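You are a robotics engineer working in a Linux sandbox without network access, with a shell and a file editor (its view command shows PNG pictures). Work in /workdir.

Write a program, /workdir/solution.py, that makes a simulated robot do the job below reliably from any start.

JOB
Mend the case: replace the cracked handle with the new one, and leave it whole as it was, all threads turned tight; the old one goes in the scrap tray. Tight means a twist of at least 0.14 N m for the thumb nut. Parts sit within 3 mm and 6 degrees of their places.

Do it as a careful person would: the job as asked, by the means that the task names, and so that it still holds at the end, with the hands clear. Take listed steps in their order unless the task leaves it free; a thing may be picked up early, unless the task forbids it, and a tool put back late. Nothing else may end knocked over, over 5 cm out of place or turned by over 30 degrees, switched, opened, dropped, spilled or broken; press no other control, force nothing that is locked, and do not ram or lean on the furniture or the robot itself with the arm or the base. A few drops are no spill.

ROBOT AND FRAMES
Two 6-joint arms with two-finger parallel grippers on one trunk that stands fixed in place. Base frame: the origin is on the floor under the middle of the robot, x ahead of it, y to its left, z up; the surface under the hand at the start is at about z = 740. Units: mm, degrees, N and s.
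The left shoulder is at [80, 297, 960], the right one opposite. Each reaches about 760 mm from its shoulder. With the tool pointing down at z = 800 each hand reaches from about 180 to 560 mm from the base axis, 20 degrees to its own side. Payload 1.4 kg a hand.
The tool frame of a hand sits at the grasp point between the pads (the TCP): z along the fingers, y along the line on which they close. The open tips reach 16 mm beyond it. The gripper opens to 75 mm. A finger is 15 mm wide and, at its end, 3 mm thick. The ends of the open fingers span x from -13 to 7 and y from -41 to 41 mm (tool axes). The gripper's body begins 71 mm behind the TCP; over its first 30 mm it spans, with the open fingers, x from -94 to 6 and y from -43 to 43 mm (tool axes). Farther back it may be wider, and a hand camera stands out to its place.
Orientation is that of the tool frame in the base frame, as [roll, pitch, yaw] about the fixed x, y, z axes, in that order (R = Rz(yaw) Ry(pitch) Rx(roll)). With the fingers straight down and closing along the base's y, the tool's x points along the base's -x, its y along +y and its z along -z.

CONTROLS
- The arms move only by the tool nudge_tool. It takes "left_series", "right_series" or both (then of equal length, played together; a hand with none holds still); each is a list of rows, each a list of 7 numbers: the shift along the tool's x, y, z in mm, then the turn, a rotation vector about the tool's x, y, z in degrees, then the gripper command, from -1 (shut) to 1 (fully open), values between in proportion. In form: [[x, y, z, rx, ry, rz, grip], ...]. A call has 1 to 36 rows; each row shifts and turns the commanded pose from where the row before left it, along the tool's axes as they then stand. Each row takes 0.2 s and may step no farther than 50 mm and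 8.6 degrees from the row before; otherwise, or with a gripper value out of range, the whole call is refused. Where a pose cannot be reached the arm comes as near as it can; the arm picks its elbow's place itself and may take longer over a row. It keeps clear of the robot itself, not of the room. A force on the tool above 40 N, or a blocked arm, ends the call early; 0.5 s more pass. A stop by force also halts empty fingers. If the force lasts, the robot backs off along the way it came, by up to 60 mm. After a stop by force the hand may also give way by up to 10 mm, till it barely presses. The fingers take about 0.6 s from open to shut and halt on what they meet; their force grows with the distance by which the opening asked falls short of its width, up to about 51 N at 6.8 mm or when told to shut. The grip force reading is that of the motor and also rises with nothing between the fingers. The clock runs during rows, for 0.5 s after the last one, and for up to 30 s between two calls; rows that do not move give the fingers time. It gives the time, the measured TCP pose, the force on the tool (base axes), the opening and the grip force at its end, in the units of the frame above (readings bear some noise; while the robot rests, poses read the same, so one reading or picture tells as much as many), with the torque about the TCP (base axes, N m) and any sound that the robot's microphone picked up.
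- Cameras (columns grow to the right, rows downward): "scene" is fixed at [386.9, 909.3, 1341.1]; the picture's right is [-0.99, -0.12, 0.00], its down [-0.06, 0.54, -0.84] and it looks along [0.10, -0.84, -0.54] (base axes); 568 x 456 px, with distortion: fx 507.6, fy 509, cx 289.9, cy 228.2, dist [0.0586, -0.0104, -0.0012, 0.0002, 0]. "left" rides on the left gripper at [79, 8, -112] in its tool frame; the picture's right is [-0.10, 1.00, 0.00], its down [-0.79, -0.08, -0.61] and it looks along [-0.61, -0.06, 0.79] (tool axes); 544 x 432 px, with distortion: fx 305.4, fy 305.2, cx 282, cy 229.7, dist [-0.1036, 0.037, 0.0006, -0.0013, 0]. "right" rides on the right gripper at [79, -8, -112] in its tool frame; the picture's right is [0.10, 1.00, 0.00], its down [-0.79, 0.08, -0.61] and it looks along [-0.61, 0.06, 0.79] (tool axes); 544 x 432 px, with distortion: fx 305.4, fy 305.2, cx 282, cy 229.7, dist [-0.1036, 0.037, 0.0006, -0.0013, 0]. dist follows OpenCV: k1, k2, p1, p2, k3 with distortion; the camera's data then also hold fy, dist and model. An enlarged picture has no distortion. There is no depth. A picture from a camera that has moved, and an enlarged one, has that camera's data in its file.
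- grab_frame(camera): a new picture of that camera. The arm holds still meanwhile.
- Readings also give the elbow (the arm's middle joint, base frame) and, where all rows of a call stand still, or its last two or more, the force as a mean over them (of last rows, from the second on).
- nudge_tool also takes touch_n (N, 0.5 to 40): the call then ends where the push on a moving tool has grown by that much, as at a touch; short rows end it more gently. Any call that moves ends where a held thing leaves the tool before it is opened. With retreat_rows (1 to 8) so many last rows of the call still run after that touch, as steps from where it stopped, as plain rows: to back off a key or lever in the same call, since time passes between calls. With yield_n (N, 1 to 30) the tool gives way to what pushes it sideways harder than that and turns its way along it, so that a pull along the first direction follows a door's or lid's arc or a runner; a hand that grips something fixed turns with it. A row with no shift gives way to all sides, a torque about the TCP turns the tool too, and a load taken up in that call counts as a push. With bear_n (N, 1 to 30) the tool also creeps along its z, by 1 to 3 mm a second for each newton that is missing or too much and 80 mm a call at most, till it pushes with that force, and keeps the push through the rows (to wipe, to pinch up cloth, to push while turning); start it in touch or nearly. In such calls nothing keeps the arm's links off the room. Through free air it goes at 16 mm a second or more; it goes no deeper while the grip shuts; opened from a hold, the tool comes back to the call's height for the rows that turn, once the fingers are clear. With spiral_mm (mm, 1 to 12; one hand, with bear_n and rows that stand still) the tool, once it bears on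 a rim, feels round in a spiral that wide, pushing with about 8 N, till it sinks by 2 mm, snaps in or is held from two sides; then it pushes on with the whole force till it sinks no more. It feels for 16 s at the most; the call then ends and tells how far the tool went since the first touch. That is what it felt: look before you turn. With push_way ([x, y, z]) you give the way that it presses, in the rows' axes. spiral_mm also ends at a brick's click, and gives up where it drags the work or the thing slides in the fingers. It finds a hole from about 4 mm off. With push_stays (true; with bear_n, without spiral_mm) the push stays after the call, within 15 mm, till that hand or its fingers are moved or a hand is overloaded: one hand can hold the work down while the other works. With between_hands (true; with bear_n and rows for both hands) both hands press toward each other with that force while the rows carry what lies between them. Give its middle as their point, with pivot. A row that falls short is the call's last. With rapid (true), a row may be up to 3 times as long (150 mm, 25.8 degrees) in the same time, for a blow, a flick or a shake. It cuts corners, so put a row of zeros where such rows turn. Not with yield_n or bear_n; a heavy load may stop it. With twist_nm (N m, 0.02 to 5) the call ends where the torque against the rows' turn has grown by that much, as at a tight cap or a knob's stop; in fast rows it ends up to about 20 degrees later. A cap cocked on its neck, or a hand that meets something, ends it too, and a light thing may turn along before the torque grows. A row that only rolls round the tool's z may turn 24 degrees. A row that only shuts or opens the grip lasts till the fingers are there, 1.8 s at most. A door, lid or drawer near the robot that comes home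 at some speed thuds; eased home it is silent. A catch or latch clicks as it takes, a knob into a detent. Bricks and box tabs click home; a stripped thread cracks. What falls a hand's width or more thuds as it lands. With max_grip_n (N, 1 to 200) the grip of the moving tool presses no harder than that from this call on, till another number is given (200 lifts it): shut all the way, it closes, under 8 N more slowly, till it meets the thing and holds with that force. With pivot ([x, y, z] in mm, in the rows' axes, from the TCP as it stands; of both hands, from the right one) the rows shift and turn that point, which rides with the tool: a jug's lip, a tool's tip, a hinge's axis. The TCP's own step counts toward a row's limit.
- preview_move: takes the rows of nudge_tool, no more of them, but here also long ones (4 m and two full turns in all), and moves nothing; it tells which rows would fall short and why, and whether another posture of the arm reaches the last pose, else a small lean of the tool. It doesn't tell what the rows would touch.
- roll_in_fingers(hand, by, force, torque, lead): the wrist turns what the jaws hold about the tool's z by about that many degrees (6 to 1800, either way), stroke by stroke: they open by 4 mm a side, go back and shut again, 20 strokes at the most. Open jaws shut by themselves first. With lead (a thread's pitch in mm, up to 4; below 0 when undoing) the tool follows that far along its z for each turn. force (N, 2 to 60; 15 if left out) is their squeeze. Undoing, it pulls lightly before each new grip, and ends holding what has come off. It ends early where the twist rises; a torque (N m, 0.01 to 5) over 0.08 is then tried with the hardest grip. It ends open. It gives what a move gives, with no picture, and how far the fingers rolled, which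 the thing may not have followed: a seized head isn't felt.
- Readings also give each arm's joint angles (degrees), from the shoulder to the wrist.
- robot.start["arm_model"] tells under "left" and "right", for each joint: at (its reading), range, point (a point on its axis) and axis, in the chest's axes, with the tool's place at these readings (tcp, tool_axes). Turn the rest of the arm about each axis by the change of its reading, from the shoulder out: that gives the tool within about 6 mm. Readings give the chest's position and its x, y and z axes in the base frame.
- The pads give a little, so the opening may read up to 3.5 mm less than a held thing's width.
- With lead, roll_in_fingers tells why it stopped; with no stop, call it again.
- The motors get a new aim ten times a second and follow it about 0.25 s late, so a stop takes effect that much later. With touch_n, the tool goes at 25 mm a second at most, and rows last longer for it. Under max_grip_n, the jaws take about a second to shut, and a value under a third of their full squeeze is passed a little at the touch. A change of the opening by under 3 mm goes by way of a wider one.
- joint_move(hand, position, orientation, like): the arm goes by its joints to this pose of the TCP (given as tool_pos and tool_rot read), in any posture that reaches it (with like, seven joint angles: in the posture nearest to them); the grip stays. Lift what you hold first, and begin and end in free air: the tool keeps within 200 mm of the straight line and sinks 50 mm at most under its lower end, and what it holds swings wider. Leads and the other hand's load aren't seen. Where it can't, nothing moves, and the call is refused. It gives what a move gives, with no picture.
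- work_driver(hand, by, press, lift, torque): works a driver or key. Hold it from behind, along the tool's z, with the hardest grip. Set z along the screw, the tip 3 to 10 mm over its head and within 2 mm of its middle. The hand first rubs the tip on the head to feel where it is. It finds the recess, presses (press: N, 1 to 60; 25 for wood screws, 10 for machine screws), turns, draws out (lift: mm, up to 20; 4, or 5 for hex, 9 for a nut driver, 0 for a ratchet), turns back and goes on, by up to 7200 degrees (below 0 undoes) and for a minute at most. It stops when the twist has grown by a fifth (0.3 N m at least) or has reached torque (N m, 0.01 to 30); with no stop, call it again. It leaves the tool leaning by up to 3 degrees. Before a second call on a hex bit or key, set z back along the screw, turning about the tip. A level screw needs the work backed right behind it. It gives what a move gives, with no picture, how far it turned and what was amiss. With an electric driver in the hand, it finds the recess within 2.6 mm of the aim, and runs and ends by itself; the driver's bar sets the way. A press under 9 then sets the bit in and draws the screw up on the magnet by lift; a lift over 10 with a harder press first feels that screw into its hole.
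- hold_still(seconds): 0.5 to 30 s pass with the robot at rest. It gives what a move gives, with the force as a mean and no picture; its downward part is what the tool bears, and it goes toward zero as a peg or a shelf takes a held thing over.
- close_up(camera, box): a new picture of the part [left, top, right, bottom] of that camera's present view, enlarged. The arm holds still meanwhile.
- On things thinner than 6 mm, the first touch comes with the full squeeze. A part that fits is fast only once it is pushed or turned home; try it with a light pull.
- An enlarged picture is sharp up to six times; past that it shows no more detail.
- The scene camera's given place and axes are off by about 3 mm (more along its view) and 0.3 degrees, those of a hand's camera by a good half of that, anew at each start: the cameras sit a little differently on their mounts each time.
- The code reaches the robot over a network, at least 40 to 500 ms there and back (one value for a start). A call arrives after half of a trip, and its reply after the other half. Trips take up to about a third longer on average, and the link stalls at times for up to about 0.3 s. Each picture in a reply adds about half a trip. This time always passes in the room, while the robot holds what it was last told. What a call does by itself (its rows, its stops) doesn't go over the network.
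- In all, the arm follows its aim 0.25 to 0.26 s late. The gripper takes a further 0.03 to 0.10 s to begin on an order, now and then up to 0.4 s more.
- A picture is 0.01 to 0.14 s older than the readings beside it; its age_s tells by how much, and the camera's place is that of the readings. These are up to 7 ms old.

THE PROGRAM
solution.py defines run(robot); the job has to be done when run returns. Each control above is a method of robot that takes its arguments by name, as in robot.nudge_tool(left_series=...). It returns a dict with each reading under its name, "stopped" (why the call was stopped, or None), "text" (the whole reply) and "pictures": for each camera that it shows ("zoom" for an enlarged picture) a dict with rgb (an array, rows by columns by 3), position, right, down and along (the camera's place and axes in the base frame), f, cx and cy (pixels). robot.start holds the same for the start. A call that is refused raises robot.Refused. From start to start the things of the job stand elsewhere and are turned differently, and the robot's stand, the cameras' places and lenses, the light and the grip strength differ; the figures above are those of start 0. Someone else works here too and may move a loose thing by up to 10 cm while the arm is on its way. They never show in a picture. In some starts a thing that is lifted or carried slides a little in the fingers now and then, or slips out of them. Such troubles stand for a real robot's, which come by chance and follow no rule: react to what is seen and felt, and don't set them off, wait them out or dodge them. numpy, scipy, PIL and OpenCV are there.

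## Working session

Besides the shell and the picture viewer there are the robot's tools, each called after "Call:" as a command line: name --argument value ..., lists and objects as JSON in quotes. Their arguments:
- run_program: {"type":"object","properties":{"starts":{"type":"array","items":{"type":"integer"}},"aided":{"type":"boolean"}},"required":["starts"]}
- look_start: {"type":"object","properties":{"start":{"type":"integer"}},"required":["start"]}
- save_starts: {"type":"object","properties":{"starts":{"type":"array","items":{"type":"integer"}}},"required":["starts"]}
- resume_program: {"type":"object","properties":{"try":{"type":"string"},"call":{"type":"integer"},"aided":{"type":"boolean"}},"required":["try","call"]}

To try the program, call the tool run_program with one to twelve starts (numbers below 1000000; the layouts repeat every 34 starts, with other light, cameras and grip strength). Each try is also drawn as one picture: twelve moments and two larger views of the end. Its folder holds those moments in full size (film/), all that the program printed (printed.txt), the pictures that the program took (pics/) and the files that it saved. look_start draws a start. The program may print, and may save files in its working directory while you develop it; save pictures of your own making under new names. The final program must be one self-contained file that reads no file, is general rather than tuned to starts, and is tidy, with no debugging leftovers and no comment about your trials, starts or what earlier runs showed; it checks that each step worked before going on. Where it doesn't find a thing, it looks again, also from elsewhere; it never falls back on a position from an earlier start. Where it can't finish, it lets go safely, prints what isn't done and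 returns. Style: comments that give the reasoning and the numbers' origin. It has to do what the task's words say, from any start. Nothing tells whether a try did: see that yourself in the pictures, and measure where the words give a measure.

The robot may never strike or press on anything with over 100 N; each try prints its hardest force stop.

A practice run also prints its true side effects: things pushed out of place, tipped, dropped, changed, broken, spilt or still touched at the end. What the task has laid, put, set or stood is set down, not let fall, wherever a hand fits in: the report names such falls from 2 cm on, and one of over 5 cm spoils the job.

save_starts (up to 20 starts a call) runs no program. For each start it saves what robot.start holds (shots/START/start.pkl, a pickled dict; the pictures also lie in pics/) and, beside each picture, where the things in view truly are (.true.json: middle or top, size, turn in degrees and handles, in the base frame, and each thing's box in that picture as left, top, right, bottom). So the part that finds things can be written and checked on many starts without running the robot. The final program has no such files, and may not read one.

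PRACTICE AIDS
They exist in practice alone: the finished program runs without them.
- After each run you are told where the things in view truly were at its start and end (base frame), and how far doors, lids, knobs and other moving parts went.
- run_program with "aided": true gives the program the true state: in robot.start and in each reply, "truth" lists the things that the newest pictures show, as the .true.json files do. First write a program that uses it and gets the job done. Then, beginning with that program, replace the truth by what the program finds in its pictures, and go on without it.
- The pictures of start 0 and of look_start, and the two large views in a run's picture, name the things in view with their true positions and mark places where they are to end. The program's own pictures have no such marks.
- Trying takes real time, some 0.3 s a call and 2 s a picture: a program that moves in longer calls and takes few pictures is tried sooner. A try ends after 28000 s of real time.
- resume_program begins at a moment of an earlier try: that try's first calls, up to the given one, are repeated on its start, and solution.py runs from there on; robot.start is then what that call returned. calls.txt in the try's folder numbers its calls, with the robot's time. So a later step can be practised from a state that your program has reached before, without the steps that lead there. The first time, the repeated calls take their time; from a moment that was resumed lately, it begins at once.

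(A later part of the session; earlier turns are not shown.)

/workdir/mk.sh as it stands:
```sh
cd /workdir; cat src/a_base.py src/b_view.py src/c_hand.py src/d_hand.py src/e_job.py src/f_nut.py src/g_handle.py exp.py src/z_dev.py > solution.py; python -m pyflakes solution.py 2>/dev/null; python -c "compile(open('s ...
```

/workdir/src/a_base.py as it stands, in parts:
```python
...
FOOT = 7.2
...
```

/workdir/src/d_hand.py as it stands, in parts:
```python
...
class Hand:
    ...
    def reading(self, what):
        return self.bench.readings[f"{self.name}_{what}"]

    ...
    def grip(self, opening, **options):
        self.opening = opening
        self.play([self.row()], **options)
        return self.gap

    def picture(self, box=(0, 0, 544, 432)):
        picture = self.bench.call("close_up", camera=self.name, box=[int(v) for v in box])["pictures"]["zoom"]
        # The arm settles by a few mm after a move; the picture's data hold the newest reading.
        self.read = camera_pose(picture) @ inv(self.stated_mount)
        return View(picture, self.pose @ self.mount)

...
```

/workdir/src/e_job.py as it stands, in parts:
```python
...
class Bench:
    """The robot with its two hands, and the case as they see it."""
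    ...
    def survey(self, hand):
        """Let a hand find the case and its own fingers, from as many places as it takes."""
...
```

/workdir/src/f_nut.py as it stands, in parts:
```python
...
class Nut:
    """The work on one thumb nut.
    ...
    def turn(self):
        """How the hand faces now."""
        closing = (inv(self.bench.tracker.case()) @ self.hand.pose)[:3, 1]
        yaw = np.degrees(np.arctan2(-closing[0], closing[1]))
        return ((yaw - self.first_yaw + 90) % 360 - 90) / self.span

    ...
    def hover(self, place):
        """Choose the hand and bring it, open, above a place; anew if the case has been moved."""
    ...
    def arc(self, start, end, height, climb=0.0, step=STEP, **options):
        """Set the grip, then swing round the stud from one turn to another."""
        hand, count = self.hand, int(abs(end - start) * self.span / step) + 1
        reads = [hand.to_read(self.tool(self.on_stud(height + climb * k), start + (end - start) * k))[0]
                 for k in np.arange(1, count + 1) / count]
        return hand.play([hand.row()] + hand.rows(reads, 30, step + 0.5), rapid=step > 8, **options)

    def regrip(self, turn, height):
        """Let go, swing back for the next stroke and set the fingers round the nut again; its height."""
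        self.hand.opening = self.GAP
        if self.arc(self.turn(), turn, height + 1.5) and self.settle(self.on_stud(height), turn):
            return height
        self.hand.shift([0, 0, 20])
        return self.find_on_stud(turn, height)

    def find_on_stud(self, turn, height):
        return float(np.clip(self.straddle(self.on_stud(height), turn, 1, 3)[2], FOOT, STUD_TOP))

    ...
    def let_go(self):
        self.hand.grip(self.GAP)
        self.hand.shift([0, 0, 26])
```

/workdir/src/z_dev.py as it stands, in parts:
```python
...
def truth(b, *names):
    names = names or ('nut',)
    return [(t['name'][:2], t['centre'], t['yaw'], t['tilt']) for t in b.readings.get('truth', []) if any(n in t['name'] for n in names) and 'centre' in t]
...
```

```bash
cd /workdir; for s in 36 48; do echo "== $s"; grep -E '^>> (screw|tighten)|^   nut' runs/015_start$s/trace.txt | sed -n '/screw/,$p' | cut -c1-150 | head -34; done
```

```text
== 36
>> screw 12.444444444444445 True 0.0013087773047847405 19.0 [-0.07, 0.03, 0.06] [('th', [413.0, 100.0, 858.0], -94.0, 0), ('th', [373.0, -99.0, 847.0]
>> screw 11.889615987391547 True 0.0014823160500679932 18.9 [-0.08, 0.03, 0.09] [('th', [413.0, 100.0, 857.0], 67.0, 0), ('th', [373.0, -99.0, 847.0],
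>> screw 11.334883940752697 True 0.0021746784407980614 18.9 [-0.02, 0.06, 0.04] [('th', [413.0, 101.0, 857.0], -133.0, 0), ('th', [373.0, -99.0, 847.0
>> screw 10.780536539886473 True 0.0022253022958463476 18.8 [-0.08, 0.02, 0.05] [('th', [413.0, 101.0, 856.0], 27.0, 0), ('th', [373.0, -99.0, 847.0],
>> screw 10.226217263384166 True 0.00270093967049732 18.5 [0.17, 0.12, 0.07] [('th', [413.0, 101.0, 856.0], -172.0, 0), ('th', [373.0, -99.0, 847.0], 
>> screw 9.672162229867777 True 0.0018012654255572613 18.8 [-0.16, 0.01, 0.09] [('th', [413.0, 101.0, 855.0], -13.0, 0), ('th', [373.0, -99.0, 847.0],
>> screw 9.117607377326419 True 0.0014546756120154213 19.0 [0.04, 0.04, 0.03] [('th', [413.0, 101.0, 855.0], 148.0, 0), ('th', [373.0, -99.0, 847.0], 
>> screw 8.56285997488865 True 0.002540911997675437 18.6 [-0.03, 0.02, 0.1] [('th', [413.0, 101.0, 854.0], -52.0, 0), ('th', [373.0, -99.0, 847.0], -1
>> screw 8.008716037109581 True 0.0022160112686830757 19.1 [-0.02, 0.09, 0.02] [('th', [413.0, 101.0, 853.0], 108.0, 0), ('th', [373.0, -98.0, 847.0],
>> screw 7.454391598925516 False 0.07182055914117384 18.8 [-0.02, 0.1, -0.07] [('th', [413.0, 101.0, 853.0], -69.0, 0), ('th', [373.0, -98.0, 847.0], 
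   nut [ 0.2  99.89  7.01] [ 0.2  -0.11 -0.19  0.02] 42
>> tighten 0.06 [0.2, 0.14, 0.14] 18.6 [('th', [413.0, 101.0, 853.0], -72.0, 0), ('th', [373.0, -98.0, 847.0], -153.0, 0)]
>> screw 7.2 False 0.9439092745771359 18.9 [0.0, 0.02, -0.07] [('th', [413.0, 101.0, 853.0], -73.0, 0), ('th', [373.0, -98.0, 847.0], -153.0, 0)]
   nut [ 0.19 99.62  6.23] [ 0.19 -0.38 -0.97 -0.27] 42
>> tighten 0.06 [0.24, 0.18, 0.17] 18.6 [('th', [413.0, 101.0, 853.0], -74.0, 0), ('th', [373.0, -98.0, 847.0], -153.0, 0)]
>> screw 7.2 False 0.9382875701569818 19.0 [0.03, 0.08, -0.08] [('th', [413.0, 101.0, 853.0], -74.0, 0), ('th', [373.0, -98.0, 847.0], -153.0, 0)]
   nut [ 0.44 99.55  6.58] [ 0.44 -0.45 -0.62 -0.27] 42
>> tighten 0.06 [0.26, 0.24, 0.1] 18.6 [('th', [413.0, 101.0, 853.0], -74.0, 0), ('th', [373.0, -98.0, 847.0], -153.0, 0)]
>> screw 7.2 False 0.9363408954340877 18.8 [0.06, 0.11, -0.09] [('th', [413.0, 101.0, 853.0], -74.0, 0), ('th', [373.0, -98.0, 847.0], -153.0, 0)]
   nut [ -0.04 100.01   6.9 ] [-0.04  0.01 -0.3   0.08] 41
>> tighten 0.06 [0.22, 0.27, 0.15] 18.6 [('th', [413.0, 101.0, 853.0], -75.0, 0), ('th', [373.0, -98.0, 847.0], -153.0, 0)]
>> screw 7.2 False 0.9349913421556864 18.7 [-0.04, 0.0, -0.09] [('th', [413.0, 101.0, 853.0], -75.0, 0), ('th', [373.0, -98.0, 847.0], -153.0, 0)]
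   nut [-0.02 99.94  6.83] [-0.02 -0.06 -0.37 -0.01] 41
>> tighten 0.06 [0.07, 0.1, 0.23] 18.9 [('th', [413.0, 101.0, 853.0], -75.0, 0), ('th', [373.0, -98.0, 847.0], -153.0, 0)]
>> screw 7.2 False 0.9307591572905182 18.8 [0.05, 0.11, -0.11] [('th', [413.0, 101.0, 853.0], -75.0, 0), ('th', [373.0, -98.0, 847.0], -153.0, 0)]
   nut [ -0.08 100.     6.74] [-0.08  0.   -0.46  0.08] 40
>> tighten 0.06 [0.13, 0.24, 0.15] 18.6 [('th', [413.0, 101.0, 853.0], -76.0, 0), ('th', [373.0, -98.0, 847.0], -153.0, 0)]
>> screw 7.2 False 0.9274750759053298 18.7 [0.09, 0.06, -0.02] [('th', [412.0, 101.0, 853.0], -76.0, 0), ('th', [373.0, -98.0, 847.0], -153.0, 0)]
   nut [ 0.37 99.32  5.92] [ 0.37 -0.68 -1.28 -0.56] 39
>> tighten 0.06 [0.15, 0.28, 0.19] 18.5 [('th', [412.0, 101.0, 853.0], -76.0, 0), ('th', [373.0, -98.0, 847.0], -153.0, 0)]
>> screw 7.2 False 0.9266113794692291 18.8 [0.14, 0.1, -0.09] [('th', [412.0, 101.0, 853.0], -76.0, 0), ('th', [373.0, -98.0, 847.0], -153.0, 0)]
   nut [ 0.34 99.44  5.94] [ 0.34 -0.56 -1.26 -0.37] 41
>> tighten 0.06 [0.15, 0.21, 0.12] 18.5 [('th', [412.0, 101.0, 853.0], -77.0, 0), ('th', [373.0, -98.0, 847.0], -153.0, 0)]
>> screw 7.2 False 0.9248320839069422 18.7 [0.05, -0.01, -0.05] [('th', [412.0, 101.0, 853.0], -77.0, 0), ('th', [373.0, -98.0, 847.0], -153.0, 0)]
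== 48
>> screw 12.444444444444445 True 0.002510642993869112 18.8 [-0.14, 0.03, 0.05] [('th', [515.0, 201.0, 858.0], -97.0, 0), ('th', [472.0, -1.0, 847.0], 
>> screw 11.890283690552149 True 0.0031628180468985787 18.8 [-0.09, 0.04, 0.08] [('th', [515.0, 201.0, 857.0], 63.0, 0), ('th', [472.0, -1.0, 847.0], 
>> screw 11.33648525613376 True 0.002869794992010455 18.8 [-0.05, 0.1, 0.1] [('th', [515.0, 201.0, 857.0], -136.0, 0), ('th', [472.0, -1.0, 847.0], -1
>> screw 10.78252403112932 True 0.0014283069043887764 18.8 [-0.04, 0.08, 0.04] [('th', [515.0, 201.0, 856.0], 24.0, 0), ('th', [472.0, -1.0, 847.0], -
>> screw 10.227761979409536 True 0.002908512699877477 18.8 [-0.16, -0.01, 0.05] [('th', [515.0, 201.0, 856.0], -175.0, 0), ('th', [472.0, -1.0, 847.0]
>> screw 9.673822264242801 True 0.0025905666132229753 18.9 [-0.09, -0.19, 0.06] [('th', [515.0, 201.0, 855.0], -15.0, 0), ('th', [472.0, -1.0, 847.0],
>> screw 9.119705912361258 True 0.003375912517826336 18.7 [-0.06, 0.0, 0.12] [('th', [515.0, 201.0, 855.0], 146.0, 0), ('th', [472.0, -1.0, 847.0], -1
>> screw 8.56602586376005 True 0.001210314339099554 19.1 [-0.16, -0.15, 0.07] [('th', [515.0, 201.0, 854.0], -54.0, 0), ('th', [472.0, -1.0, 847.0], -
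>> screw 8.01114270505955 True 0.0036108643177706055 18.9 [-0.06, -0.1, 0.04] [('th', [515.0, 201.0, 853.0], 108.0, 0), ('th', [472.0, -1.0, 847.0], -
   nut [-0.21 99.97  7.63] [-0.21 -0.03  0.18 -0.09] 50
>> screw 7.6337978344176465 True 0.007423875965874771 19.0 [-0.12, -0.07, 0.15] [('th', [515.0, 201.0, 853.0], -85.0, 0), ('th', [472.0, -1.0, 847.0],
   nut [ -1.22 100.31   7.12] [-1.22  0.31 -0.08  0.2 ] 38
   nut [-0.43 99.94  7.12] [-0.43 -0.06 -0.08 -0.17] 46
>> tighten 0.06 [0.06, 0.1, 0.2] 18.8 [('th', [516.0, 201.0, 853.0], -119.0, 0), ('th', [472.0, 0.0, 847.0], -101.0, 0)]
>> screw 7.2 False 0.9280710753960301 18.9 [0.05, 0.11, -0.08] [('th', [516.0, 201.0, 853.0], -119.0, 0), ('th', [472.0, 0.0, 847.0], -101.0, 0)]
   nut [-0.41 99.88  6.6 ] [-0.41 -0.12 -0.6  -0.15] 45
>> tighten 0.06 [0.15, 0.13, 0.1] 18.7 [('th', [516.0, 201.0, 853.0], -146.0, 0), ('th', [472.0, 0.0, 847.0], -101.0, 0)]
>> screw 7.2 False 0.9453226841078498 18.9 [0.02, 0.07, -0.07] [('th', [516.0, 201.0, 853.0], -146.0, 0), ('th', [472.0, 0.0, 847.0], -101.0, 0)]
   nut [  0.46 100.07   7.46] [0.46 0.07 0.26 0.16] 41
>> tighten 0.06 [0.17, 0.17, 0.18] 19.1 [('th', [516.0, 201.0, 853.0], -146.0, 0), ('th', [472.0, 0.0, 847.0], -101.0, 0)]
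>> screw 7.463915231114833 False 0.9433845772045438 18.9 [0.03, 0.05, -0.09] [('th', [516.0, 201.0, 853.0], -146.0, 0), ('th', [472.0, 0.0, 847.0], -1
   nut [ -0.57 100.03   6.69] [-0.57  0.03 -0.74  0.16] 44
>> tighten 0.06 [0.29, 0.22, 0.19] 18.5 [('th', [516.0, 201.0, 853.0], -146.0, 0), ('th', [472.0, 0.0, 847.0], -101.0, 0)]
>> screw 7.2 False 0.9441748453168148 18.8 [0.0, 0.18, -0.04] [('th', [516.0, 201.0, 853.0], -146.0, 0), ('th', [472.0, 0.0, 847.0], -101.0, 0)]
   nut [-0.25 99.77  6.56] [-0.25 -0.23 -0.64 -0.34] 43
>> tighten 0.06 [0.27, 0.22, 0.14] 18.6 [('th', [516.0, 201.0, 853.0], -146.0, 0), ('th', [472.0, 0.0, 847.0], -101.0, 0)]
>> screw 7.2 False 0.9459943800521916 18.7 [0.02, 0.07, -0.07] [('th', [516.0, 201.0, 853.0], -146.0, 0), ('th', [472.0, 0.0, 847.0], -101.0, 0)]
   nut [ 0.49 99.86  7.35] [ 0.49 -0.14  0.15 -0.2 ] 46
>> tighten 0.06 [0.17, 0.3, 0.11] 18.9 [('th', [516.0, 201.0, 853.0], -173.0, 0), ('th', [472.0, 0.0, 847.0], -101.0, 0)]
>> screw 7.353481799143954 False 0.9627502337723968 18.5 [-0.01, -0.03, -0.09] [('th', [516.0, 201.0, 853.0], -173.0, 0), ('th', [472.0, 0.0, 847.0], 
   nut [  0.14 100.01   7.01] [ 0.14  0.01 -0.32  0.13] 45
>> tighten 0.06 [0.27, 0.12, 0.24] 18.6 [('th', [516.0, 201.0, 853.0], -173.0, 0), ('th', [472.0, 0.0, 847.0], -101.0, 0)]
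>> screw 7.2 False 0.9634699213287354 18.8 [0.01, 0.04, -0.09] [('th', [516.0, 201.0, 853.0], -173.0, 0), ('th', [472.0, 0.0, 847.0], -101.0, 0)]
   nut [-0.29 99.48  5.94] [-0.29 -0.52 -1.26 -0.76] 48
```

```bash
cd /workdir && for s in 34 42; do echo "== $s"; grep -E '^>> tighten' runs/015_start$s/trace.txt | cut -c1-150 | head -6; done; grep -n -m1 -B14 -A3 '^>> tighten' runs/015_start36/trace.txt | cut -c1-260
```

```text
== 34
>> tighten 0.08 [0.09, 0.04, 0.02] 18.8 [('th', [514.0, 251.0, 853.0], -134.0, 0), ('th', [473.0, 49.0, 847.0], -78.0, 0)]
>> tighten 0.08 [0.23, 0.19, 0.29] 18.6 [('th', [514.0, 251.0, 853.0], 104.0, 0), ('th', [473.0, 49.0, 847.0], -78.0, 0)]
>> tighten 0.08 [0.28, 0.13, 0.34] 18.5 [('th', [513.0, 251.0, 853.0], 102.0, 0), ('th', [473.0, 49.0, 847.0], -78.0, 0)]
>> tighten 0.08 [0.27, 0.27, 0.24] 18.8 [('th', [514.0, 251.0, 853.0], 102.0, 0), ('th', [473.0, 49.0, 847.0], -78.0, 0)]
>> tighten 0.08 [0.27, 0.14, 0.27] 18.8 [('th', [513.0, 251.0, 853.0], 101.0, 0), ('th', [473.0, 49.0, 847.0], -78.0, 0)]
>> tighten 0.08 [0.24, 0.13, 0.17] 18.4 [('th', [513.0, 251.0, 853.0], 101.0, 0), ('th', [473.0, 49.0, 847.0], -78.0, 0)]
== 42
>> tighten 0.06 [0.16, 0.37, 0.11] 19.1 [('th', [464.0, 51.0, 853.0], -85.0, 0), ('th', [424.0, -150.0, 847.0], -155.0, 0)]
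>> tighten 0.06 [0.14, 0.37, 0.16] 18.7 [('th', [464.0, 51.0, 853.0], -85.0, 0), ('th', [424.0, -150.0, 847.0], -155.0, 0)]
>> tighten 0.06 [0.02, 0.25, 0.13] 18.6 [('th', [464.0, 51.0, 853.0], -85.0, 0), ('th', [424.0, -150.0, 847.0], -155.0, 0)]
>> tighten 0.06 [0.13, 0.26, 0.15] 18.8 [('th', [463.0, 51.0, 853.0], -85.0, 0), ('th', [424.0, -150.0, 847.0], -155.0, 0)]
>> tighten 0.06 [0.17, 0.37, 0.15] 18.8 [('th', [463.0, 51.0, 853.0], -86.0, 0), ('th', [424.0, -150.0, 847.0], -155.0, 0)]
>> tighten 0.06 [0.22, 0.22, 0.21] 19.3 [('th', [463.0, 51.0, 853.0], -86.0, 0), ('th', [424.0, -150.0, 847.0], -155.0, 0)]
441-   seams 21 False [21, 21, 0, 0] 0 [410.33  -6.79  -0.62] [-0.15  0.01  0.05 -0.02  0.01 -0.04]
442-#288 nudge_ l  t 600.8 [415.2, 102.0, 862.4] [178.8, 10.6, -108.2] F [0.3, -0.4, 0.4] M 0.02 gap 33.8 0.1  
443-#289 nudge_ l  t 602.1 [413.5, 101.3, 865.2] [179.0, 10.4, -108.3] F [2.6, -0.8, -0.6] M 0.01 gap 33.8 0.1  
444-#290 nudge_ l {'rapid': True, 'twist_nm': 0.2, 'max_grip_n': 33} t 607.5 [413.1, 101.8, 865.4] [-178.6, 10.7, 66.4] F [0.2, -0.4, -0.1] M -0.07 gap 18.8 29.0 stopped in row 17 (left hand): the torque grew by the amount asked; the commanded pose is now the 
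445->> screw 7.454391598925516 False 0.07182055914117384 18.8 [-0.02, 0.1, -0.07] [('th', [413.0, 101.0, 853.0], -69.0, 0), ('th', [373.0, -98.0, 847.0], -153.0, 0)]
446-#291 nudge_ l {'rapid': True} t 611.9 [414.6, 99.0, 864.9] [179.3, 10.3, -108.4] F [0.7, -1.1, -0.8] M -0.04 gap 34.1 0.1  
447-#292 pic l
448-   seams 20 False [20, 20, 0, 0] 0 [410.31  -6.79  -0.57] [ 0.1  -0.    0.32 -0.11 -0.04 -0.08]
449-#293 pic l
450-   nut [ 0.2  99.89  7.01] [ 0.2  -0.11 -0.19  0.02] 42
451-#294 nudge_ l {'max_grip_n': 33} t 615.9 [413.6, 100.4, 864.8] [179.1, 10.6, -108.2] F [0.3, -0.1, 0.3] M -0.03 gap 18.7 30.7  
452-#295 nudge_ l {'rapid': False} t 617.8 [413.6, 100.6, 864.7] [179.2, 10.2, -120.0] F [1.2, -1.7, 1.5] M 0.2 gap 18.7 30.7  
453-#296 nudge_ l {'rapid': False} t 619.7 [413.8, 101.2, 864.6] [179.1, 10.2, -134.3] F [-1.9, -0.1, -0.4] M 0.14 gap 19.0 32.3  
454-#297 nudge_ l {'rapid': False} t 621.6 [415.7, 101.2, 865.0] [179.4, 10.2, -148.2] F [2.1, -3.3, 0.4] M 0.14 gap 18.6 30.2  
455:>> tighten 0.06 [0.2, 0.14, 0.14] 18.6 [('th', [413.0, 101.0, 853.0], -72.0, 0), ('th', [373.0, -98.0, 847.0], -153.0, 0)]
456-#298 nudge_ l {'rapid': True} t 623.8 [414.1, 101.1, 864.6] [179.0, 10.7, -108.3] F [0.3, -0.4, -0.4] M -0.02 gap 33.7 0.1  
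457-#299 pic l
458-   seams 21 False [21, 21, 0, 0] 0 [410.22  -6.91  -0.59] [ 0.15  0.15  0.05 -0.03  0.01  0.04]
```

```bash
cd /workdir && grep -E '^#[0-9]+ nudge|^>> (screw|tighten)' runs/015_start48/trace.txt | sed -n '/screw 8.011/,$p' | head -42 | sed -E "s/\('th', \[47.*//; s/'max_grip_n'/g/; s/'rapid'/r/" | cut -c1-330; grep -ciE 'crack|click|thud|sound' runs/015_start*/trace.txt
```

```text
>> screw 8.01114270505955 True 0.0036108643177706055 18.9 [-0.06, -0.1, 0.04] [('th', [515.0, 201.0, 853.0], 108.0, 0), 
#312 nudge_ l {r: True} t 523.9 [485.8, 178.8, 860.2] [172.8, 6.8, -93.9] F [-2.6, -4.2, 1.0] M -0.05 gap 33.3 0.1  
#314 nudge_ l  t 526.1 [506.5, 190.2, 876.3] [177.0, 9.1, -92.4] F [1.7, -0.1, -0.7] M -0.04 gap 33.8 0.1  
#315 nudge_ l  t 526.9 [511.6, 190.7, 877.5] [178.1, 9.2, -92.2] F [-1.1, -0.2, 0.4] M -0.04 gap 33.8 0.1  
#318 nudge_ l  t 529.1 [518.0, 202.5, 878.3] [179.4, 10.7, -90.1] F [0.9, -0.1, -0.6] M -0.02 gap 33.8 0.1  
#319 nudge_ l  t 530.2 [520.9, 201.5, 884.2] [-179.7, 10.5, -90.3] F [-5.4, 1.3, -2.2] M 0.01 gap 33.8 0.0  
#320 nudge_ l  t 531.2 [519.9, 201.7, 885.2] [-179.9, 10.4, -90.4] F [3.4, 0.1, 0.5] M 0.02 gap 33.8 0.1  
#321 nudge_ l  t 532.7 [521.9, 202.0, 865.8] [-179.5, 10.5, -90.1] F [1.3, -0.3, 2.1] M 0.01 gap 33.8 0.1  
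#323 nudge_ l  t 534.6 [517.3, 201.5, 860.3] [179.6, 10.4, -90.5] F [-0.9, 0.8, 0.5] M 0.01 gap 33.8 0.0  
#324 nudge_ l  t 535.6 [517.5, 200.8, 862.4] [179.7, 10.5, -90.7] F [-1.3, 0.4, -0.7] M -0.01 gap 33.8 0.1  
#325 nudge_ l  t 536.7 [518.4, 200.5, 865.2] [179.7, 10.2, -91.1] F [-4.0, 1.2, -0.1] M 0.0 gap 33.8 0.2  
#326 nudge_ l {r: True, 'twist_nm': 0.2, g: 33} t 543.1 [515.3, 203.6, 862.6] [-179.3, 10.6, 70.8] F [2.1, -0.8, 0.7] M 0.15 gap 19.0 29.8  
>> screw 7.6337978344176465 True 0.007423875965874771 19.0 [-0.12, -0.07, 0.15] [('th', [515.0, 201.0, 853.0], -85.0, 0), 
#327 nudge_ l {r: True} t 547.6 [484.7, 182.0, 860.2] [172.3, 7.1, -94.4] F [-7.1, -3.5, 0.7] M -0.08 gap 33.3 0.0  
#329 nudge_ l  t 549.9 [492.6, 188.9, 873.2] [173.7, 8.3, -93.3] F [-3.8, -1.0, -2.2] M 0.0 gap 33.4 0.1  
#330 nudge_ l  t 550.7 [513.0, 196.2, 880.6] [178.2, 9.8, -91.4] F [6.1, -1.5, 0.3] M -0.06 gap 34.0 0.0  
#333 nudge_ l  t 552.2 [518.9, 200.1, 881.0] [179.7, 9.9, -90.4] F [1.7, -1.8, 0.0] M -0.02 gap 34.0 0.0  
#334 nudge_ l  t 553.4 [522.8, 200.8, 865.1] [-179.1, 10.3, -90.0] F [0.0, -0.3, 1.3] M -0.05 gap 34.0 0.0  
#336 nudge_ l  t 555.4 [519.6, 201.0, 862.6] [-179.7, 10.3, -90.6] F [2.9, -2.0, 0.5] M 0.01 gap 34.0 0.2  
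#338 nudge_ l {g: 33} t 557.0 [516.5, 201.1, 862.4] [179.6, 10.4, -90.9] F [-0.4, 0.7, -0.7] M 0.0 gap 18.8 29.8  
#339 nudge_ l {r: False} t 558.6 [516.7, 201.0, 862.4] [179.3, 10.3, -104.1] F [-3.6, 0.8, 0.3] M 0.06 gap 18.8 28.3  
#340 nudge_ l {r: False} t 560.2 [516.8, 201.5, 862.5] [179.4, 10.1, -117.9] F [-0.3, -0.7, 2.4] M 0.1 gap 18.8 28.9  
#341 nudge_ l {r: False} t 561.9 [516.4, 200.3, 862.8] [179.4, 9.8, -131.8] F [1.1, -1.6, 0.6] M 0.2 gap 18.8 28.5  
>> tighten 0.06 [0.06, 0.1, 0.2] 18.8 [('th', [516.0, 201.0, 853.0], -119.0, 0), 
#342 nudge_ l {r: True} t 564.2 [522.0, 201.4, 865.3] [-179.7, 10.3, -91.0] F [6.8, -1.6, 1.1] M -0.06 gap 33.8 0.0  
#344 nudge_ l  t 566.1 [519.1, 201.4, 862.5] [179.7, 10.4, -90.7] F [0.7, -0.4, 0.2] M -0.01 gap 33.8 0.0  
#345 nudge_ l  t 567.2 [518.7, 201.5, 862.7] [179.7, 10.4, -90.7] F [1.7, -0.6, 0.3] M -0.04 gap 33.8 0.0  
#346 nudge_ l  t 568.2 [517.8, 200.9, 864.2] [179.4, 10.1, -91.1] F [-0.6, -0.1, -1.2] M 0.02 gap 33.8 0.0  
#347 nudge_ l {r: True, 'twist_nm': 0.2, g: 33} t 570.2 [516.2, 200.6, 863.4] [179.2, 10.0, -105.4] F [0.5, -0.7, -0.5] M -0.08 gap 18.9 28.5 stopped in row 4 (left hand): the torque grew by the amount asked; the commanded pose is now the measured one ['stopped in row 4 (left hand): the torque grew by the amount asked; the comma
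>> screw 7.2 False 0.9280710753960301 18.9 [0.05, 0.11, -0.08] [('th', [516.0, 201.0, 853.0], -119.0, 0), 
#348 nudge_ l {r: True} t 571.7 [519.7, 199.2, 865.2] [-180.0, 10.1, -91.0] F [6.7, -1.1, -0.1] M -0.03 gap 33.8 0.0  
#350 nudge_ l  t 573.7 [517.5, 201.6, 863.7] [179.3, 10.2, -90.9] F [-0.2, -1.1, -0.2] M 0.02 gap 33.8 0.0  
#352 nudge_ l {g: 33} t 575.4 [516.7, 201.5, 862.8] [179.3, 10.2, -91.1] F [3.3, -1.2, 0.2] M 0.0 gap 19.0 30.6  
#353 nudge_ l {r: False} t 577.0 [516.8, 201.5, 862.6] [179.2, 10.3, -103.9] F [-0.5, 0.0, -0.9] M 0.15 gap 18.7 29.0  
#354 nudge_ l {r: False} t 578.6 [517.2, 201.7, 862.7] [179.4, 10.1, -117.7] F [2.8, -0.7, 1.3] M 0.13 gap 18.7 28.6  
#355 nudge_ l {r: False} t 580.3 [517.2, 200.8, 862.3] [179.3, 9.9, -131.5] F [-9.4, 2.2, -0.2] M 0.1 gap 18.7 29.2  
>> tighten 0.06 [0.15, 0.13, 0.1] 18.7 [('th', [516.0, 201.0, 853.0], -146.0, 0), 
#356 nudge_ l {r: True} t 582.2 [519.6, 198.6, 865.7] [179.8, 10.1, -91.4] F [6.4, -1.4, -0.6] M -0.03 gap 33.5 0.1  
#358 nudge_ l  t 584.2 [516.1, 200.7, 861.6] [179.0, 10.2, -91.2] F [3.3, -0.5, -0.4] M -0.01 gap 33.5 0.0  
#359 nudge_ l  t 585.3 [516.6, 200.7, 863.7] [179.4, 10.1, -91.1] F [-5.6, 1.1, -0.7] M -0.01 gap 33.5 0.1  
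#360 nudge_ l {r: True, 'twist_nm': 0.2, g: 33} t 587.2 [516.1, 199.0, 863.9] [179.4, 9.9, -102.1] F [-0.2, 0.4, 0.9] M -0.07 gap 18.9 29.1 stopped in row 4 (left hand): the torque grew by the amount asked; the commanded pose is now the measured one ['stopped in row 4 (left hand): the torque grew by the amount asked; the command
>> screw 7.2 False 0.9453226841078498 18.9 [0.02, 0.07, -0.07] [('th', [516.0, 201.0, 853.0], -146.0, 0), 
runs/015_start34/trace.txt:1
runs/015_start36/trace.txt:1
runs/015_start42/trace.txt:1
runs/015_start48/trace.txt:1
```

```bash
cd /workdir && cp exp.py exp_flow.py && cat > exp.py <<'E'

def run(robot):
    b = Bench(robot); n = Nut(b, 1)
    b.survey(b.left)
    n.hover(n.stud); n.find_on_stud(0.35, FOOT); h = n.hand
    def ny():
        h.picture()
        return [t[2] for t in truth(b) if t[1][1] > b.tracker.x[1]]
    def at(): return n.turn() * n.span
    h.grip(0, max_grip_n=200)
    print('start', ny(), round(at()), n.span)
    for thr in (0.08, 0.12, 0.16, 0.2, 0.25, 0.3):
        t = n.turn(); ok = n.arc(t, t + 30 / n.span, FOOT, step=1.5, twist_nm=thr)
        print('undo', thr, ok, ny(), round(at()), h.reading('moment')[2])
        if ok: break
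    n.arc(n.turn(), 1, FOOT, step=8)
    print('loose', ny(), round(at()))
    n.arc(n.turn(), 0.35 + 60 / n.span, FOOT, step=8)
    print('near', ny(), round(at()))
    for thr in (0.08, 0.08, 0.12, 0.16, 0.2, 0.2, 0.25, 0.3, 0.3, 0.35, 0.4, 0.45):
        if at() < 45: n.regrip(0.6, FOOT); h.grip(0, max_grip_n=200)
        t = n.turn(); a = at(); ok = n.arc(t, t - 50 / n.span, FOOT, step=1.5, twist_nm=thr)
        print('tight', thr, ok, ny(), round(a - at(), 1), h.reading('moment')[2], b.readings.get('sound', ''))
    n.let_go()
E
sh mk.sh
```

```text
(no output)
```

Call:
run_program --starts '[48,36]' --aided true

```text
start 48: the program ran to its end; ended at 87 s after 52 calls; force stops 0; side effects: none; picture: runs/016_start48/film.png
truly, at the start (base frame, mm): handle middle [517.0, 345.0, 765.0], turned 139.0 degrees; thumb nut middle [515.0, 200.0, 853.0], turned -90.0 degrees; thumb nut middle [515.0, 0.0, 853.0], turned -90.0 degrees; cracked handle middle [515.0, 100.0, 865.0], turned -90.0 degrees; scrap tray top [465.0, -145.0, 744.0], turned -90.0 degrees; scrap tray middle [465.0, -145.0, 755.0], turned -90.0 degrees; case middle [513.0, 100.0, 796.0], turned -90.0 degrees; leather ring middle [405.0, -340.0, 746.0], turned -90.0 degrees; leather ring middle [485.0, -340.0, 746.0], turned -90.0 degrees; rubber end cap middle [390.0, -425.0, 759.0], turned -90.0 degrees; plug stand middle [390.0, -425.0, 748.0], turned -90.0 degrees
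truly, at the end (base frame, mm): handle middle [517.0, 345.0, 765.0], turned 139.0 degrees; thumb nut middle [515.0, 200.0, 853.0], turned -113.0 degrees; thumb nut middle [515.0, 0.0, 853.0], turned -90.0 degrees; cracked handle middle [515.0, 100.0, 865.0], turned -90.0 degrees; scrap tray top [465.0, -145.0, 744.0], turned -90.0 degrees; case middle [513.0, 100.0, 796.0], turned -90.0 degrees; leaflet middle [779.0, 161.0, 873.0], turned -85.0 degrees; leather ring middle [405.0, -340.0, 746.0], turned -90.0 degrees; plug stand middle [390.0, -425.0, 748.0], turned -90.0 degrees; leather ring middle [485.0, -340.0, 746.0], turned -90.0 degrees; leather ring middle [470.0, -415.0, 746.0], turned -90.0 degrees; scrap tray middle [465.0, -145.0, 755.0], turned -90.0 degrees; maul head middle [560.0, -415.0, 770.0], turned -90.0 degrees; steel washer middle [565.0, -332.0, 744.0], turned -90.0 degrees; maul core middle [515.0, -560.0, 850.0], turned -90.0 degrees
start [-90.0] 70 200
undo 0.08 False [-89.0] 71 0.01
undo 0.12 True [-60.0] 100 -0.07
loose [40.0] 199
near [-29.0] 130
tight 0.08 True [-77.0] 49.4 0.05 
tight 0.08 False [-91.0] 13.7 -0.04 
tight 0.12 False [-92.0] 1.0 -0.02 
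tight 0.16 False [-97.0] 6.1 -0.05 
tight 0.2 False [-98.0] 0.7 -0.03 
tight 0.2 False [-98.0] 0.6 -0.01 
tight 0.25 False [-100.0] 2.3 -0.09 
tight 0.3 False [-104.0] 4.6 -0.03 
tight 0.3 False [-105.0] 0.7 -0.03 
tight 0.35 False [-107.0] 2.8 0.01 
tight 0.4 False [-111.0] 5.7 0.04 
tight 0.45 False [-113.0] 17.7 0.0

start 36: the program ran to its end; ended at 93 s after 49 calls; force stops 0; side effects: none; picture: runs/016_start36/film.png
truly, at the start (base frame, mm): handle middle [432.0, 291.0, 765.0], turned 4.0 degrees; thumb nut middle [415.0, 100.0, 853.0], turned -90.0 degrees; thumb nut middle [415.0, -100.0, 853.0], turned -90.0 degrees; cracked handle middle [415.0, 0.0, 865.0], turned -90.0 degrees; scrap tray top [365.0, -245.0, 744.0], turned -90.0 degrees; case middle [413.0, 0.0, 796.0], turned -90.0 degrees; scrap tray middle [365.0, -245.0, 755.0], turned -90.0 degrees; leather ring middle [305.0, -440.0, 746.0], turned -90.0 degrees; leather ring middle [385.0, -440.0, 746.0], turned -90.0 degrees; leaflet middle [676.0, -93.0, 873.0], turned -104.0 degrees; steel washer middle [465.0, -432.0, 744.0], turned -90.0 degrees
truly, at the end (base frame, mm): handle middle [432.0, 291.0, 765.0], turned 4.0 degrees; thumb nut middle [415.0, 100.0, 853.0], turned -109.0 degrees; thumb nut middle [415.0, -100.0, 853.0], turned -90.0 degrees; cracked handle middle [415.0, 0.0, 865.0], turned -90.0 degrees; scrap tray top [365.0, -245.0, 744.0], turned -90.0 degrees; case middle [414.0, 0.0, 796.0], turned -90.0 degrees; scrap tray middle [365.0, -245.0, 755.0], turned -90.0 degrees; leather ring middle [305.0, -440.0, 746.0], turned -90.0 degrees; leather ring middle [385.0, -440.0, 746.0], turned -90.0 degrees; leaflet middle [676.0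, -93.0, 873.0], turned -104.0 degrees; rubber end cap middle [290.0, -525.0, 759.0], turned -90.0 degrees; plug stand middle [290.0, -525.0, 748.0], turned -90.0 degrees; leather ring middle [370.0, -515.0, 746.0], turned -90.0 degrees; maul head middle [460.0, -515.0, 770.0], turned -90.0 degrees; maul core middle [415.0, -660.0, 850.0], turned -90.0 degrees
start [-90.0] 70 200
undo 0.08 False [-89.0] 71 0.01
undo 0.12 True [-60.0] 100 -0.07
loose [39.0] 199
near [-30.0] 130
tight 0.08 True [-79.0] 49.3 0.1 
tight 0.08 False [-93.0] 14.2 -0.02 
tight 0.12 False [-94.0] 0.6 -0.03 
tight 0.16 False [-94.0] 0.7 -0.01 
tight 0.2 False [-97.0] 2.2 -0.02 
tight 0.2 False [-97.0] 1.0 -0.02 
tight 0.25 False [-99.0] 1.4 -0.04 
tight 0.3 False [-102.0] 2.9 -0.05 
tight 0.3 False [-102.0] 0.7 -0.01 
tight 0.35 False [-105.0] 2.5 -0.05 
tight 0.4 False [-106.0] 1.7 -0.01 
tight 0.45 False [-109.0] 20.4 0.05
```

```bash
cd /workdir; for s in 48 36; do cat runs/016_start$s/printed.txt; done; grep -ihE 'crack|click|thud|sound' runs/01[56]_start*/trace.txt | cut -c1-200 | head
```

```text
start [-90.0] 70 200
undo 0.08 False [-89.0] 71 0.01
undo 0.12 True [-60.0] 100 -0.07
loose [40.0] 199
near [-29.0] 130
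tight 0.08 True [-77.0] 49.4 0.05 
tight 0.08 False [-91.0] 13.7 -0.04 
tight 0.12 False [-92.0] 1.0 -0.02 
tight 0.16 False [-97.0] 6.1 -0.05 
tight 0.2 False [-98.0] 0.7 -0.03 
tight 0.2 False [-98.0] 0.6 -0.01 
tight 0.25 False [-100.0] 2.3 -0.09 
tight 0.3 False [-104.0] 4.6 -0.03 
tight 0.3 False [-105.0] 0.7 -0.03 
tight 0.35 False [-107.0] 2.8 0.01 
tight 0.4 False [-111.0] 5.7 0.04 
tight 0.45 False [-113.0] 17.7 0.0 
start [-90.0] 70 200
undo 0.08 False [-89.0] 71 0.01
undo 0.12 True [-60.0] 100 -0.07
loose [39.0] 199
near [-30.0] 130
tight 0.08 True [-79.0] 49.3 0.1 
tight 0.08 False [-93.0] 14.2 -0.02 
tight 0.12 False [-94.0] 0.6 -0.03 
tight 0.16 False [-94.0] 0.7 -0.01 
tight 0.2 False [-97.0] 2.2 -0.02 
tight 0.2 False [-97.0] 1.0 -0.02 
tight 0.25 False [-99.0] 1.4 -0.04 
tight 0.3 False [-102.0] 2.9 -0.05 
tight 0.3 False [-102.0] 0.7 -0.01 
tight 0.35 False [-105.0] 2.5 -0.05 
tight 0.4 False [-106.0] 1.7 -0.01 
tight 0.45 False [-109.0] 20.4 0.05 
>> plan cracked handle left 180 30 -5
>> plan cracked handle right 0 5 0
>> plan cracked handle right 0 5 0
>> plan cracked handle right 0 40 -5
```

```bash
cd /workdir && for s in 36 48 34 42; do echo "== $s: seams NONE $(grep -c NONE runs/015_start$s/trace.txt) undo $(grep -c '>> undo' runs/015_start$s/trace.txt) failed $(grep -c '>> undo.*False' runs/015_start$s/trace.txt)"; sed '/>> screw/,$d' runs/015_start$s/trace.txt | grep -E '^(>> (plan|pull|nut held|parked|seek|refit|down|above|pressed|over)|==)' | sed -E "s/np.float64//g; s/([0-9]\.[0-9]{2})[0-9]+/\1/g; s/\('th', //g" | awk '/pull/{p=p" "$4; next}{if(p)print "  pulls"p; p=""; print}END{if(p)print "  pulls"p}' | cut -c1-150; done
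```

```text
== 36: seams NONE 1 undo 22 failed 0
>> plan left thumb nut left (10, (-129.53), 200)
  pulls 0.06 6.05
>> nut held [ 2.42 -0.03 18.86] [-42.09  99.18  23.72] [[371.0, 100.0, 871.0], -153.0, 2), [415.0, -100.0, 853.0], -90.0, 0)]
>> parked [-42.86  99.07   0.8 ] [[371.0, 99.0, 847.0], -154.0, 0), [415.0, -100.0, 853.0], -90.0, 0)]
>> plan right thumb nut right (10, (-70.57), 200)
  pulls 0.21 8.70
>> nut held [ 1.81  0.26 17.91] [ -43.61 -100.09   23.3 ] [[371.0, 99.0, 847.0], -154.0, 0), [370.0, -101.0, 870.0], -154.0, 0)]
>> parked [-40.78 -98.69   0.76] [[371.0, 99.0, 847.0], -154.0, 0), [373.0, -99.0, 847.0], -154.0, 0)]
== mark undone call 162
>> seek scrap tray [ 358.62 -252.08  740.  ] -0.96 1.0
>> plan cracked handle right 0 5 0
>> refit [412.9   -8.03 838.8 ] 89.15 0.70
>> refit [412.86  -8.02 838.8 ] 89.26 0.67
>> down [ 359.47 -251.53  740.94] [('ha', [432.0, 291.0, 765.0], 4.0, 0), ('cr', [365.0, -243.0, 769.0], 180.0, 1)]
>> seek new handle [432.8  282.77 740.  ] 3.32 1.0
>> plan new handle left 0 5 0
>> refit [432.46 284.18 740.  ] 3.34 0.77
>> refit [432.41 284.24 740.  ] 3.28 0.64
== mark over call 194
>> above [-0.88  0.28 16.94 -0.66  0.28 17.53] [('ha', [414.0, -2.0, 883.0], -90.0, 1), ('cr', [365.0, -243.0, 769.0], 180.0, 0)]
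>> pressed [-1.07 -1.81 12.11 -0.43 -1.81 12.39] [('ha', [414.0, -2.0, 877.0], -90.0, 1), ('cr', [365.0, -243.0, 769.0], 180.0, 0)]
>> pressed [-1.37 -1.37 11.75 -0.26 -1.38 12.53] [('ha', [414.0, -2.0, 877.0], -90.0, 1), ('cr', [365.0, -243.0, 769.0], 180.0, 0)]
>> pressed [0.72 0.98 7.38 0.3  0.98 8.33] [('ha', [415.0, 1.0, 873.0], -90.0, 1), ('cr', [365.0, -243.0, 769.0], 180.0, 0)]
>> pressed [0.59 1.16 1.08 0.5  1.16 0.82] [('ha', [415.0, 1.0, 865.0], -90.0, 1), ('cr', [365.0, -243.0, 769.0], 180.0, 0)]
== mark seated call 219
>> plan left thumb nut left (10, (-129.28), 200)
>> nut held [ 1.03 -0.32 20.93] [ 3.46 99.89 23.89] [[417.0, 99.0, 871.0], -55.0, 0), [373.0, -99.0, 847.0], -154.0, 0)]
>> over [  0.  100.7  17.9] [[413.0, 101.0, 865.0], -54.0, 0), [373.0, -99.0, 847.0], -154.0, 0)]
  pulls 0.05
== 48: seams NONE 2 undo 33 failed 0
>> plan left thumb nut left (10, (-112.14), 200)
  pulls 0.07 11.81
>> nut held [-0.14  0.28 16.44] [-41.48 106.3   22.83] [[473.0, 205.0, 868.0], -159.0, 1), [515.0, 0.0, 853.0], -90.0, 0)]
>> parked [-42.27  99.51   0.68] [[472.0, 201.0, 847.0], -160.0, 0), [515.0, 0.0, 853.0], -90.0, 0)]
>> plan right thumb nut right (30, (-16.65), 100)
  pulls 0.53 0.33 -0.23 -0.07 13.79
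>> nut held [ 4.63  0.3  22.38] [ -41.51 -102.98   13.64] [[472.0, 201.0, 847.0], -160.0, 0), [473.0, -4.0, 860.0], -101.0, 1)]
>> parked [ -45.36 -100.29    0.76] [[472.0, 201.0, 847.0], -160.0, 0), [471.0, -1.0, 847.0], -101.0, 0)]
== mark undone call 189
>> seek scrap tray [ 453.03 -149.5   740.  ] -1.21 0.81
>> plan cracked handle right 0 40 -5
>> refit [513.69  94.82 838.8 ] 88.78 0.20
>> refit [513.69  94.82 838.8 ] 88.78 0.0
>> down [ 461.31 -145.43  742.09] [('ha', [517.0, 345.0, 765.0], 139.0, 0), ('cr', [478.0, -142.0, 772.0], -180.0, 17)]
>> seek new handle [515.91 338.94 740.  ] -41.92 1.0
>> plan new handle left 0 5 5
>> refit [515.91 339.28 740.  ] -42.06 0.78
>> refit [515.49 339.31 740.  ] -42.06 0.79
== mark over call 222
>> above [-0.17 -0.01 16.23  0.33 -0.01 16.15] [('ha', [515.0, 100.0, 880.0], 90.0, 1), ('cr', [475.0, -138.0, 769.0], -179.0, 0)]
>> pressed [-1.16  0.2  10.29  0.47  0.19 11.46] [('ha', [515.0, 100.0, 876.0], 90.0, 1), ('cr', [475.0, -138.0, 769.0], -179.0, 0)]
>> pressed [-0.97  0.72  1.23 -0.95  0.72  2.37] [('ha', [514.0, 101.0, 866.0], 90.0, 1), ('cr', [475.0, -138.0, 769.0], -179.0, 0)]
== mark seated call 241
>> plan left thumb nut left (10, (-111.90), 200)
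>> nut held [ 0.72  0.11 19.37] [  4.05 100.53  27.01] [[518.0, 201.0, 873.0], -59.0, 0), [471.0, -1.0, 847.0], -101.0, 0)]
>> over [  0.15 100.56  17.23] [[516.0, 201.0, 863.0], -59.0, 0), [471.0, -1.0, 847.0], -101.0, 0)]
  pulls 0.06
== 34: seams NONE 0 undo 27 failed 0
>> plan left thumb nut left (10, (-104.94), 200)
  pulls 0.03 0.04 9.80
>> nut held [ 2.78 -0.08 21.41] [-42.21  98.38  21.18] [[471.0, 248.0, 870.0], -153.0, 1), [515.0, 50.0, 853.0], -90.0, 0)]
>> parked [-42.81  96.77   0.68] [[472.0, 247.0, 847.0], -153.0, 0), [515.0, 50.0, 853.0], -90.0, 0)]
>> plan right thumb nut left (25, (-99.03), 140)
  pulls 0.13 0.15 0.05 10.43
>> nut held [ 4.33 -0.12 19.89] [ -46.96 -100.63   16.46] [[472.0, 247.0, 847.0], -153.0, 0), [467.0, 50.0, 864.0], -78.0, 1)]
>> parked [ -40.81 -101.43    0.96] [[472.0, 247.0, 847.0], -153.0, 0), [474.0, 48.0, 847.0], -78.0, 0)]
== mark undone call 176
>> seek scrap tray [464.51 -96.82 740.  ] 0.45 1.0
>> plan cracked handle left 180 30 -5
>> refit [512.79 147.42 838.8 ] 90.63 0.53
>> refit [513.39 148.05 838.8 ] 90.38 0.46
>> down [465.35 -99.45 743.05] [('ha', [548.0, 412.0, 765.0], 152.0, 0), ('cr', [467.0, -96.0, 769.0], 0.0, 0)]
>> seek new handle [544.83 409.94 740.  ] -28.09 1.0
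>> plan new handle left 0 10 5
>> refit [544.77 410.51 740.  ] -27.97 0.70
>> refit [544.38 410.19 740.  ] -27.94 0.75
== mark over call 212
>> above [-0.65  0.54 14.38 -1.02  0.54 14.6 ] [('ha', [514.0, 151.0, 880.0], 91.0, 1), ('cr', [467.0, -96.0, 769.0], 0.0, 0)]
>> pressed [ 0.26  0.52 10.93 -1.06  0.51 11.24] [('ha', [515.0, 151.0, 876.0], 91.0, 1), ('cr', [467.0, -96.0, 769.0], 0.0, 0)]
>> pressed [-0.14  0.71  8.38 -0.37  0.71  8.75] [('ha', [515.0, 151.0, 874.0], 90.0, 1), ('cr', [467.0, -96.0, 769.0], 0.0, 0)]
>> pressed [ 0.24  0.38  0.8  -0.5   0.38  0.21] [('ha', [515.0, 151.0, 865.0], 90.0, 1), ('cr', [467.0, -96.0, 769.0], 0.0, 0)]
== mark seated call 234
>> plan left thumb nut left (10, (-106.53), 200)
>> nut held [ 0.78  0.06 17.86] [  1.78 102.9   27.63] [[516.0, 253.0, 874.0], -53.0, 1), [474.0, 48.0, 847.0], -78.0, 0)]
>> over [ -0.03 100.24  16.71] [[513.0, 253.0, 863.0], -53.0, 1), [474.0, 48.0, 847.0], -78.0, 0)]
  pulls 0.12
== 42: seams NONE 1 undo 22 failed 0
>> plan left thumb nut left (10, (-130.61), 200)
  pulls -0.07 7.40
>> nut held [ 1.72  0.05 20.12] [-40.8  101.36  24.27] [[423.0, 52.0, 872.0], -155.0, 1), [465.0, -150.0, 853.0], -90.0, 0)]
>> parked [-44.25 101.63   0.8 ] [[420.0, 52.0, 847.0], -156.0, 0), [465.0, -150.0, 853.0], -90.0, 0)]
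>> plan right thumb nut right (10, (-80.40), 200)
  pulls 0.07 7.10
>> nut held [ 1.46  0.12 20.19] [-42.44 -97.65  26.64] [[420.0, 52.0, 847.0], -155.0, 0), [422.0, -148.0, 873.0], -155.0, 0)]
>> parked [ -40.59 -101.04    0.82] [[420.0, 52.0, 847.0], -155.0, 0), [424.0, -151.0, 847.0], -155.0, 0)]
== mark undone call 135
>> seek scrap tray [ 398.56 -305.06  740.  ] -0.95 0.96
>> plan cracked handle right 0 5 0
>> refit [453.98 -59.46 838.8 ] 89.45 0.63
>> refit [454.4  -58.48 838.8 ] 89.47 0.66
>> down [ 398.99 -304.47  742.45] [('ha', [452.0, 229.0, 765.0], -164.0, 0), ('cr', [415.0, -293.0, 769.0], 180.0, 0)]
>> seek new handle [444.09 220.59 740.  ] 15.52 1.0
>> plan new handle left 0 20 5
>> refit [443.77 221.3  740.  ] 15.18 0.50
>> refit [441.53 219.98 740.  ] 15.39 0.58
== mark over call 170
>> above [-0.22 -0.76 17.44 -0.44 -0.77 16.15] [('ha', [463.0, -52.0, 882.0], 90.0, 1), ('cr', [415.0, -293.0, 769.0], 180.0, 0)]
>> pressed [-3.94 -1.65 15.26 -2.45 -1.67 13.03] [('ha', [462.0, -51.0, 878.0], 90.0, 1), ('cr', [415.0, -293.0, 769.0], 180.0, 0)]
>> pressed [-2.35 -2.36 15.21 -1.25 -2.38 12.97] [('ha', [464.0, -52.0, 878.0], 90.0, 1), ('cr', [415.0, -293.0, 769.0], 180.0, 0)]
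>> pressed [-0.64 -2.26 15.15 -1.08 -2.27 12.87] [('ha', [464.0, -52.0, 878.0], 90.0, 1), ('cr', [415.0, -293.0, 769.0], 180.0, 0)]
>> pressed [ 0.46  0.39 12.6   0.03  0.35  9.15] [('ha', [466.0, -49.0, 875.0], 90.0, 1), ('cr', [415.0, -293.0, 769.0], 180.0, 0)]
>> pressed [ 0.76  0.69  8.72 -0.14  0.68  6.37] [('ha', [466.0, -49.0, 872.0], 90.0, 2), ('cr', [415.0, -293.0, 769.0], 180.0, 0)]
>> above [-0.47  0.6  15.61 -0.33  0.6  15.44] [('ha', [466.0, -48.0, 880.0], 90.0, 1), ('cr', [415.0, -293.0, 769.0], 180.0, 0)]
>> pressed [-0.75  1.26  5.22 -0.02  1.24  7.39] [('ha', [466.0, -49.0, 871.0], 90.0, 1), ('cr', [415.0, -293.0, 769.0], 180.0, 0)]
>> pressed [ 0.12  1.01  1.51 -0.22  1.01  0.99] [('ha', [465.0, -49.0, 865.0], 90.0, 1), ('cr', [415.0, -293.0, 769.0], 180.0, 0)]
== mark seated call 214
>> plan left thumb nut left (10, (-132.42), 200)
>> nut held [ 1.39 -0.22 19.34] [  0.84 100.68  25.59] [[465.0, 51.0, 872.0], -56.0, 1), [424.0, -151.0, 847.0], -155.0, 0)]
>> over [ -0.28 100.87  17.52] [[463.0, 52.0, 864.0], -56.0, 1), [424.0, -151.0, 847.0], -155.0, 0)]
  pulls 0.10
```

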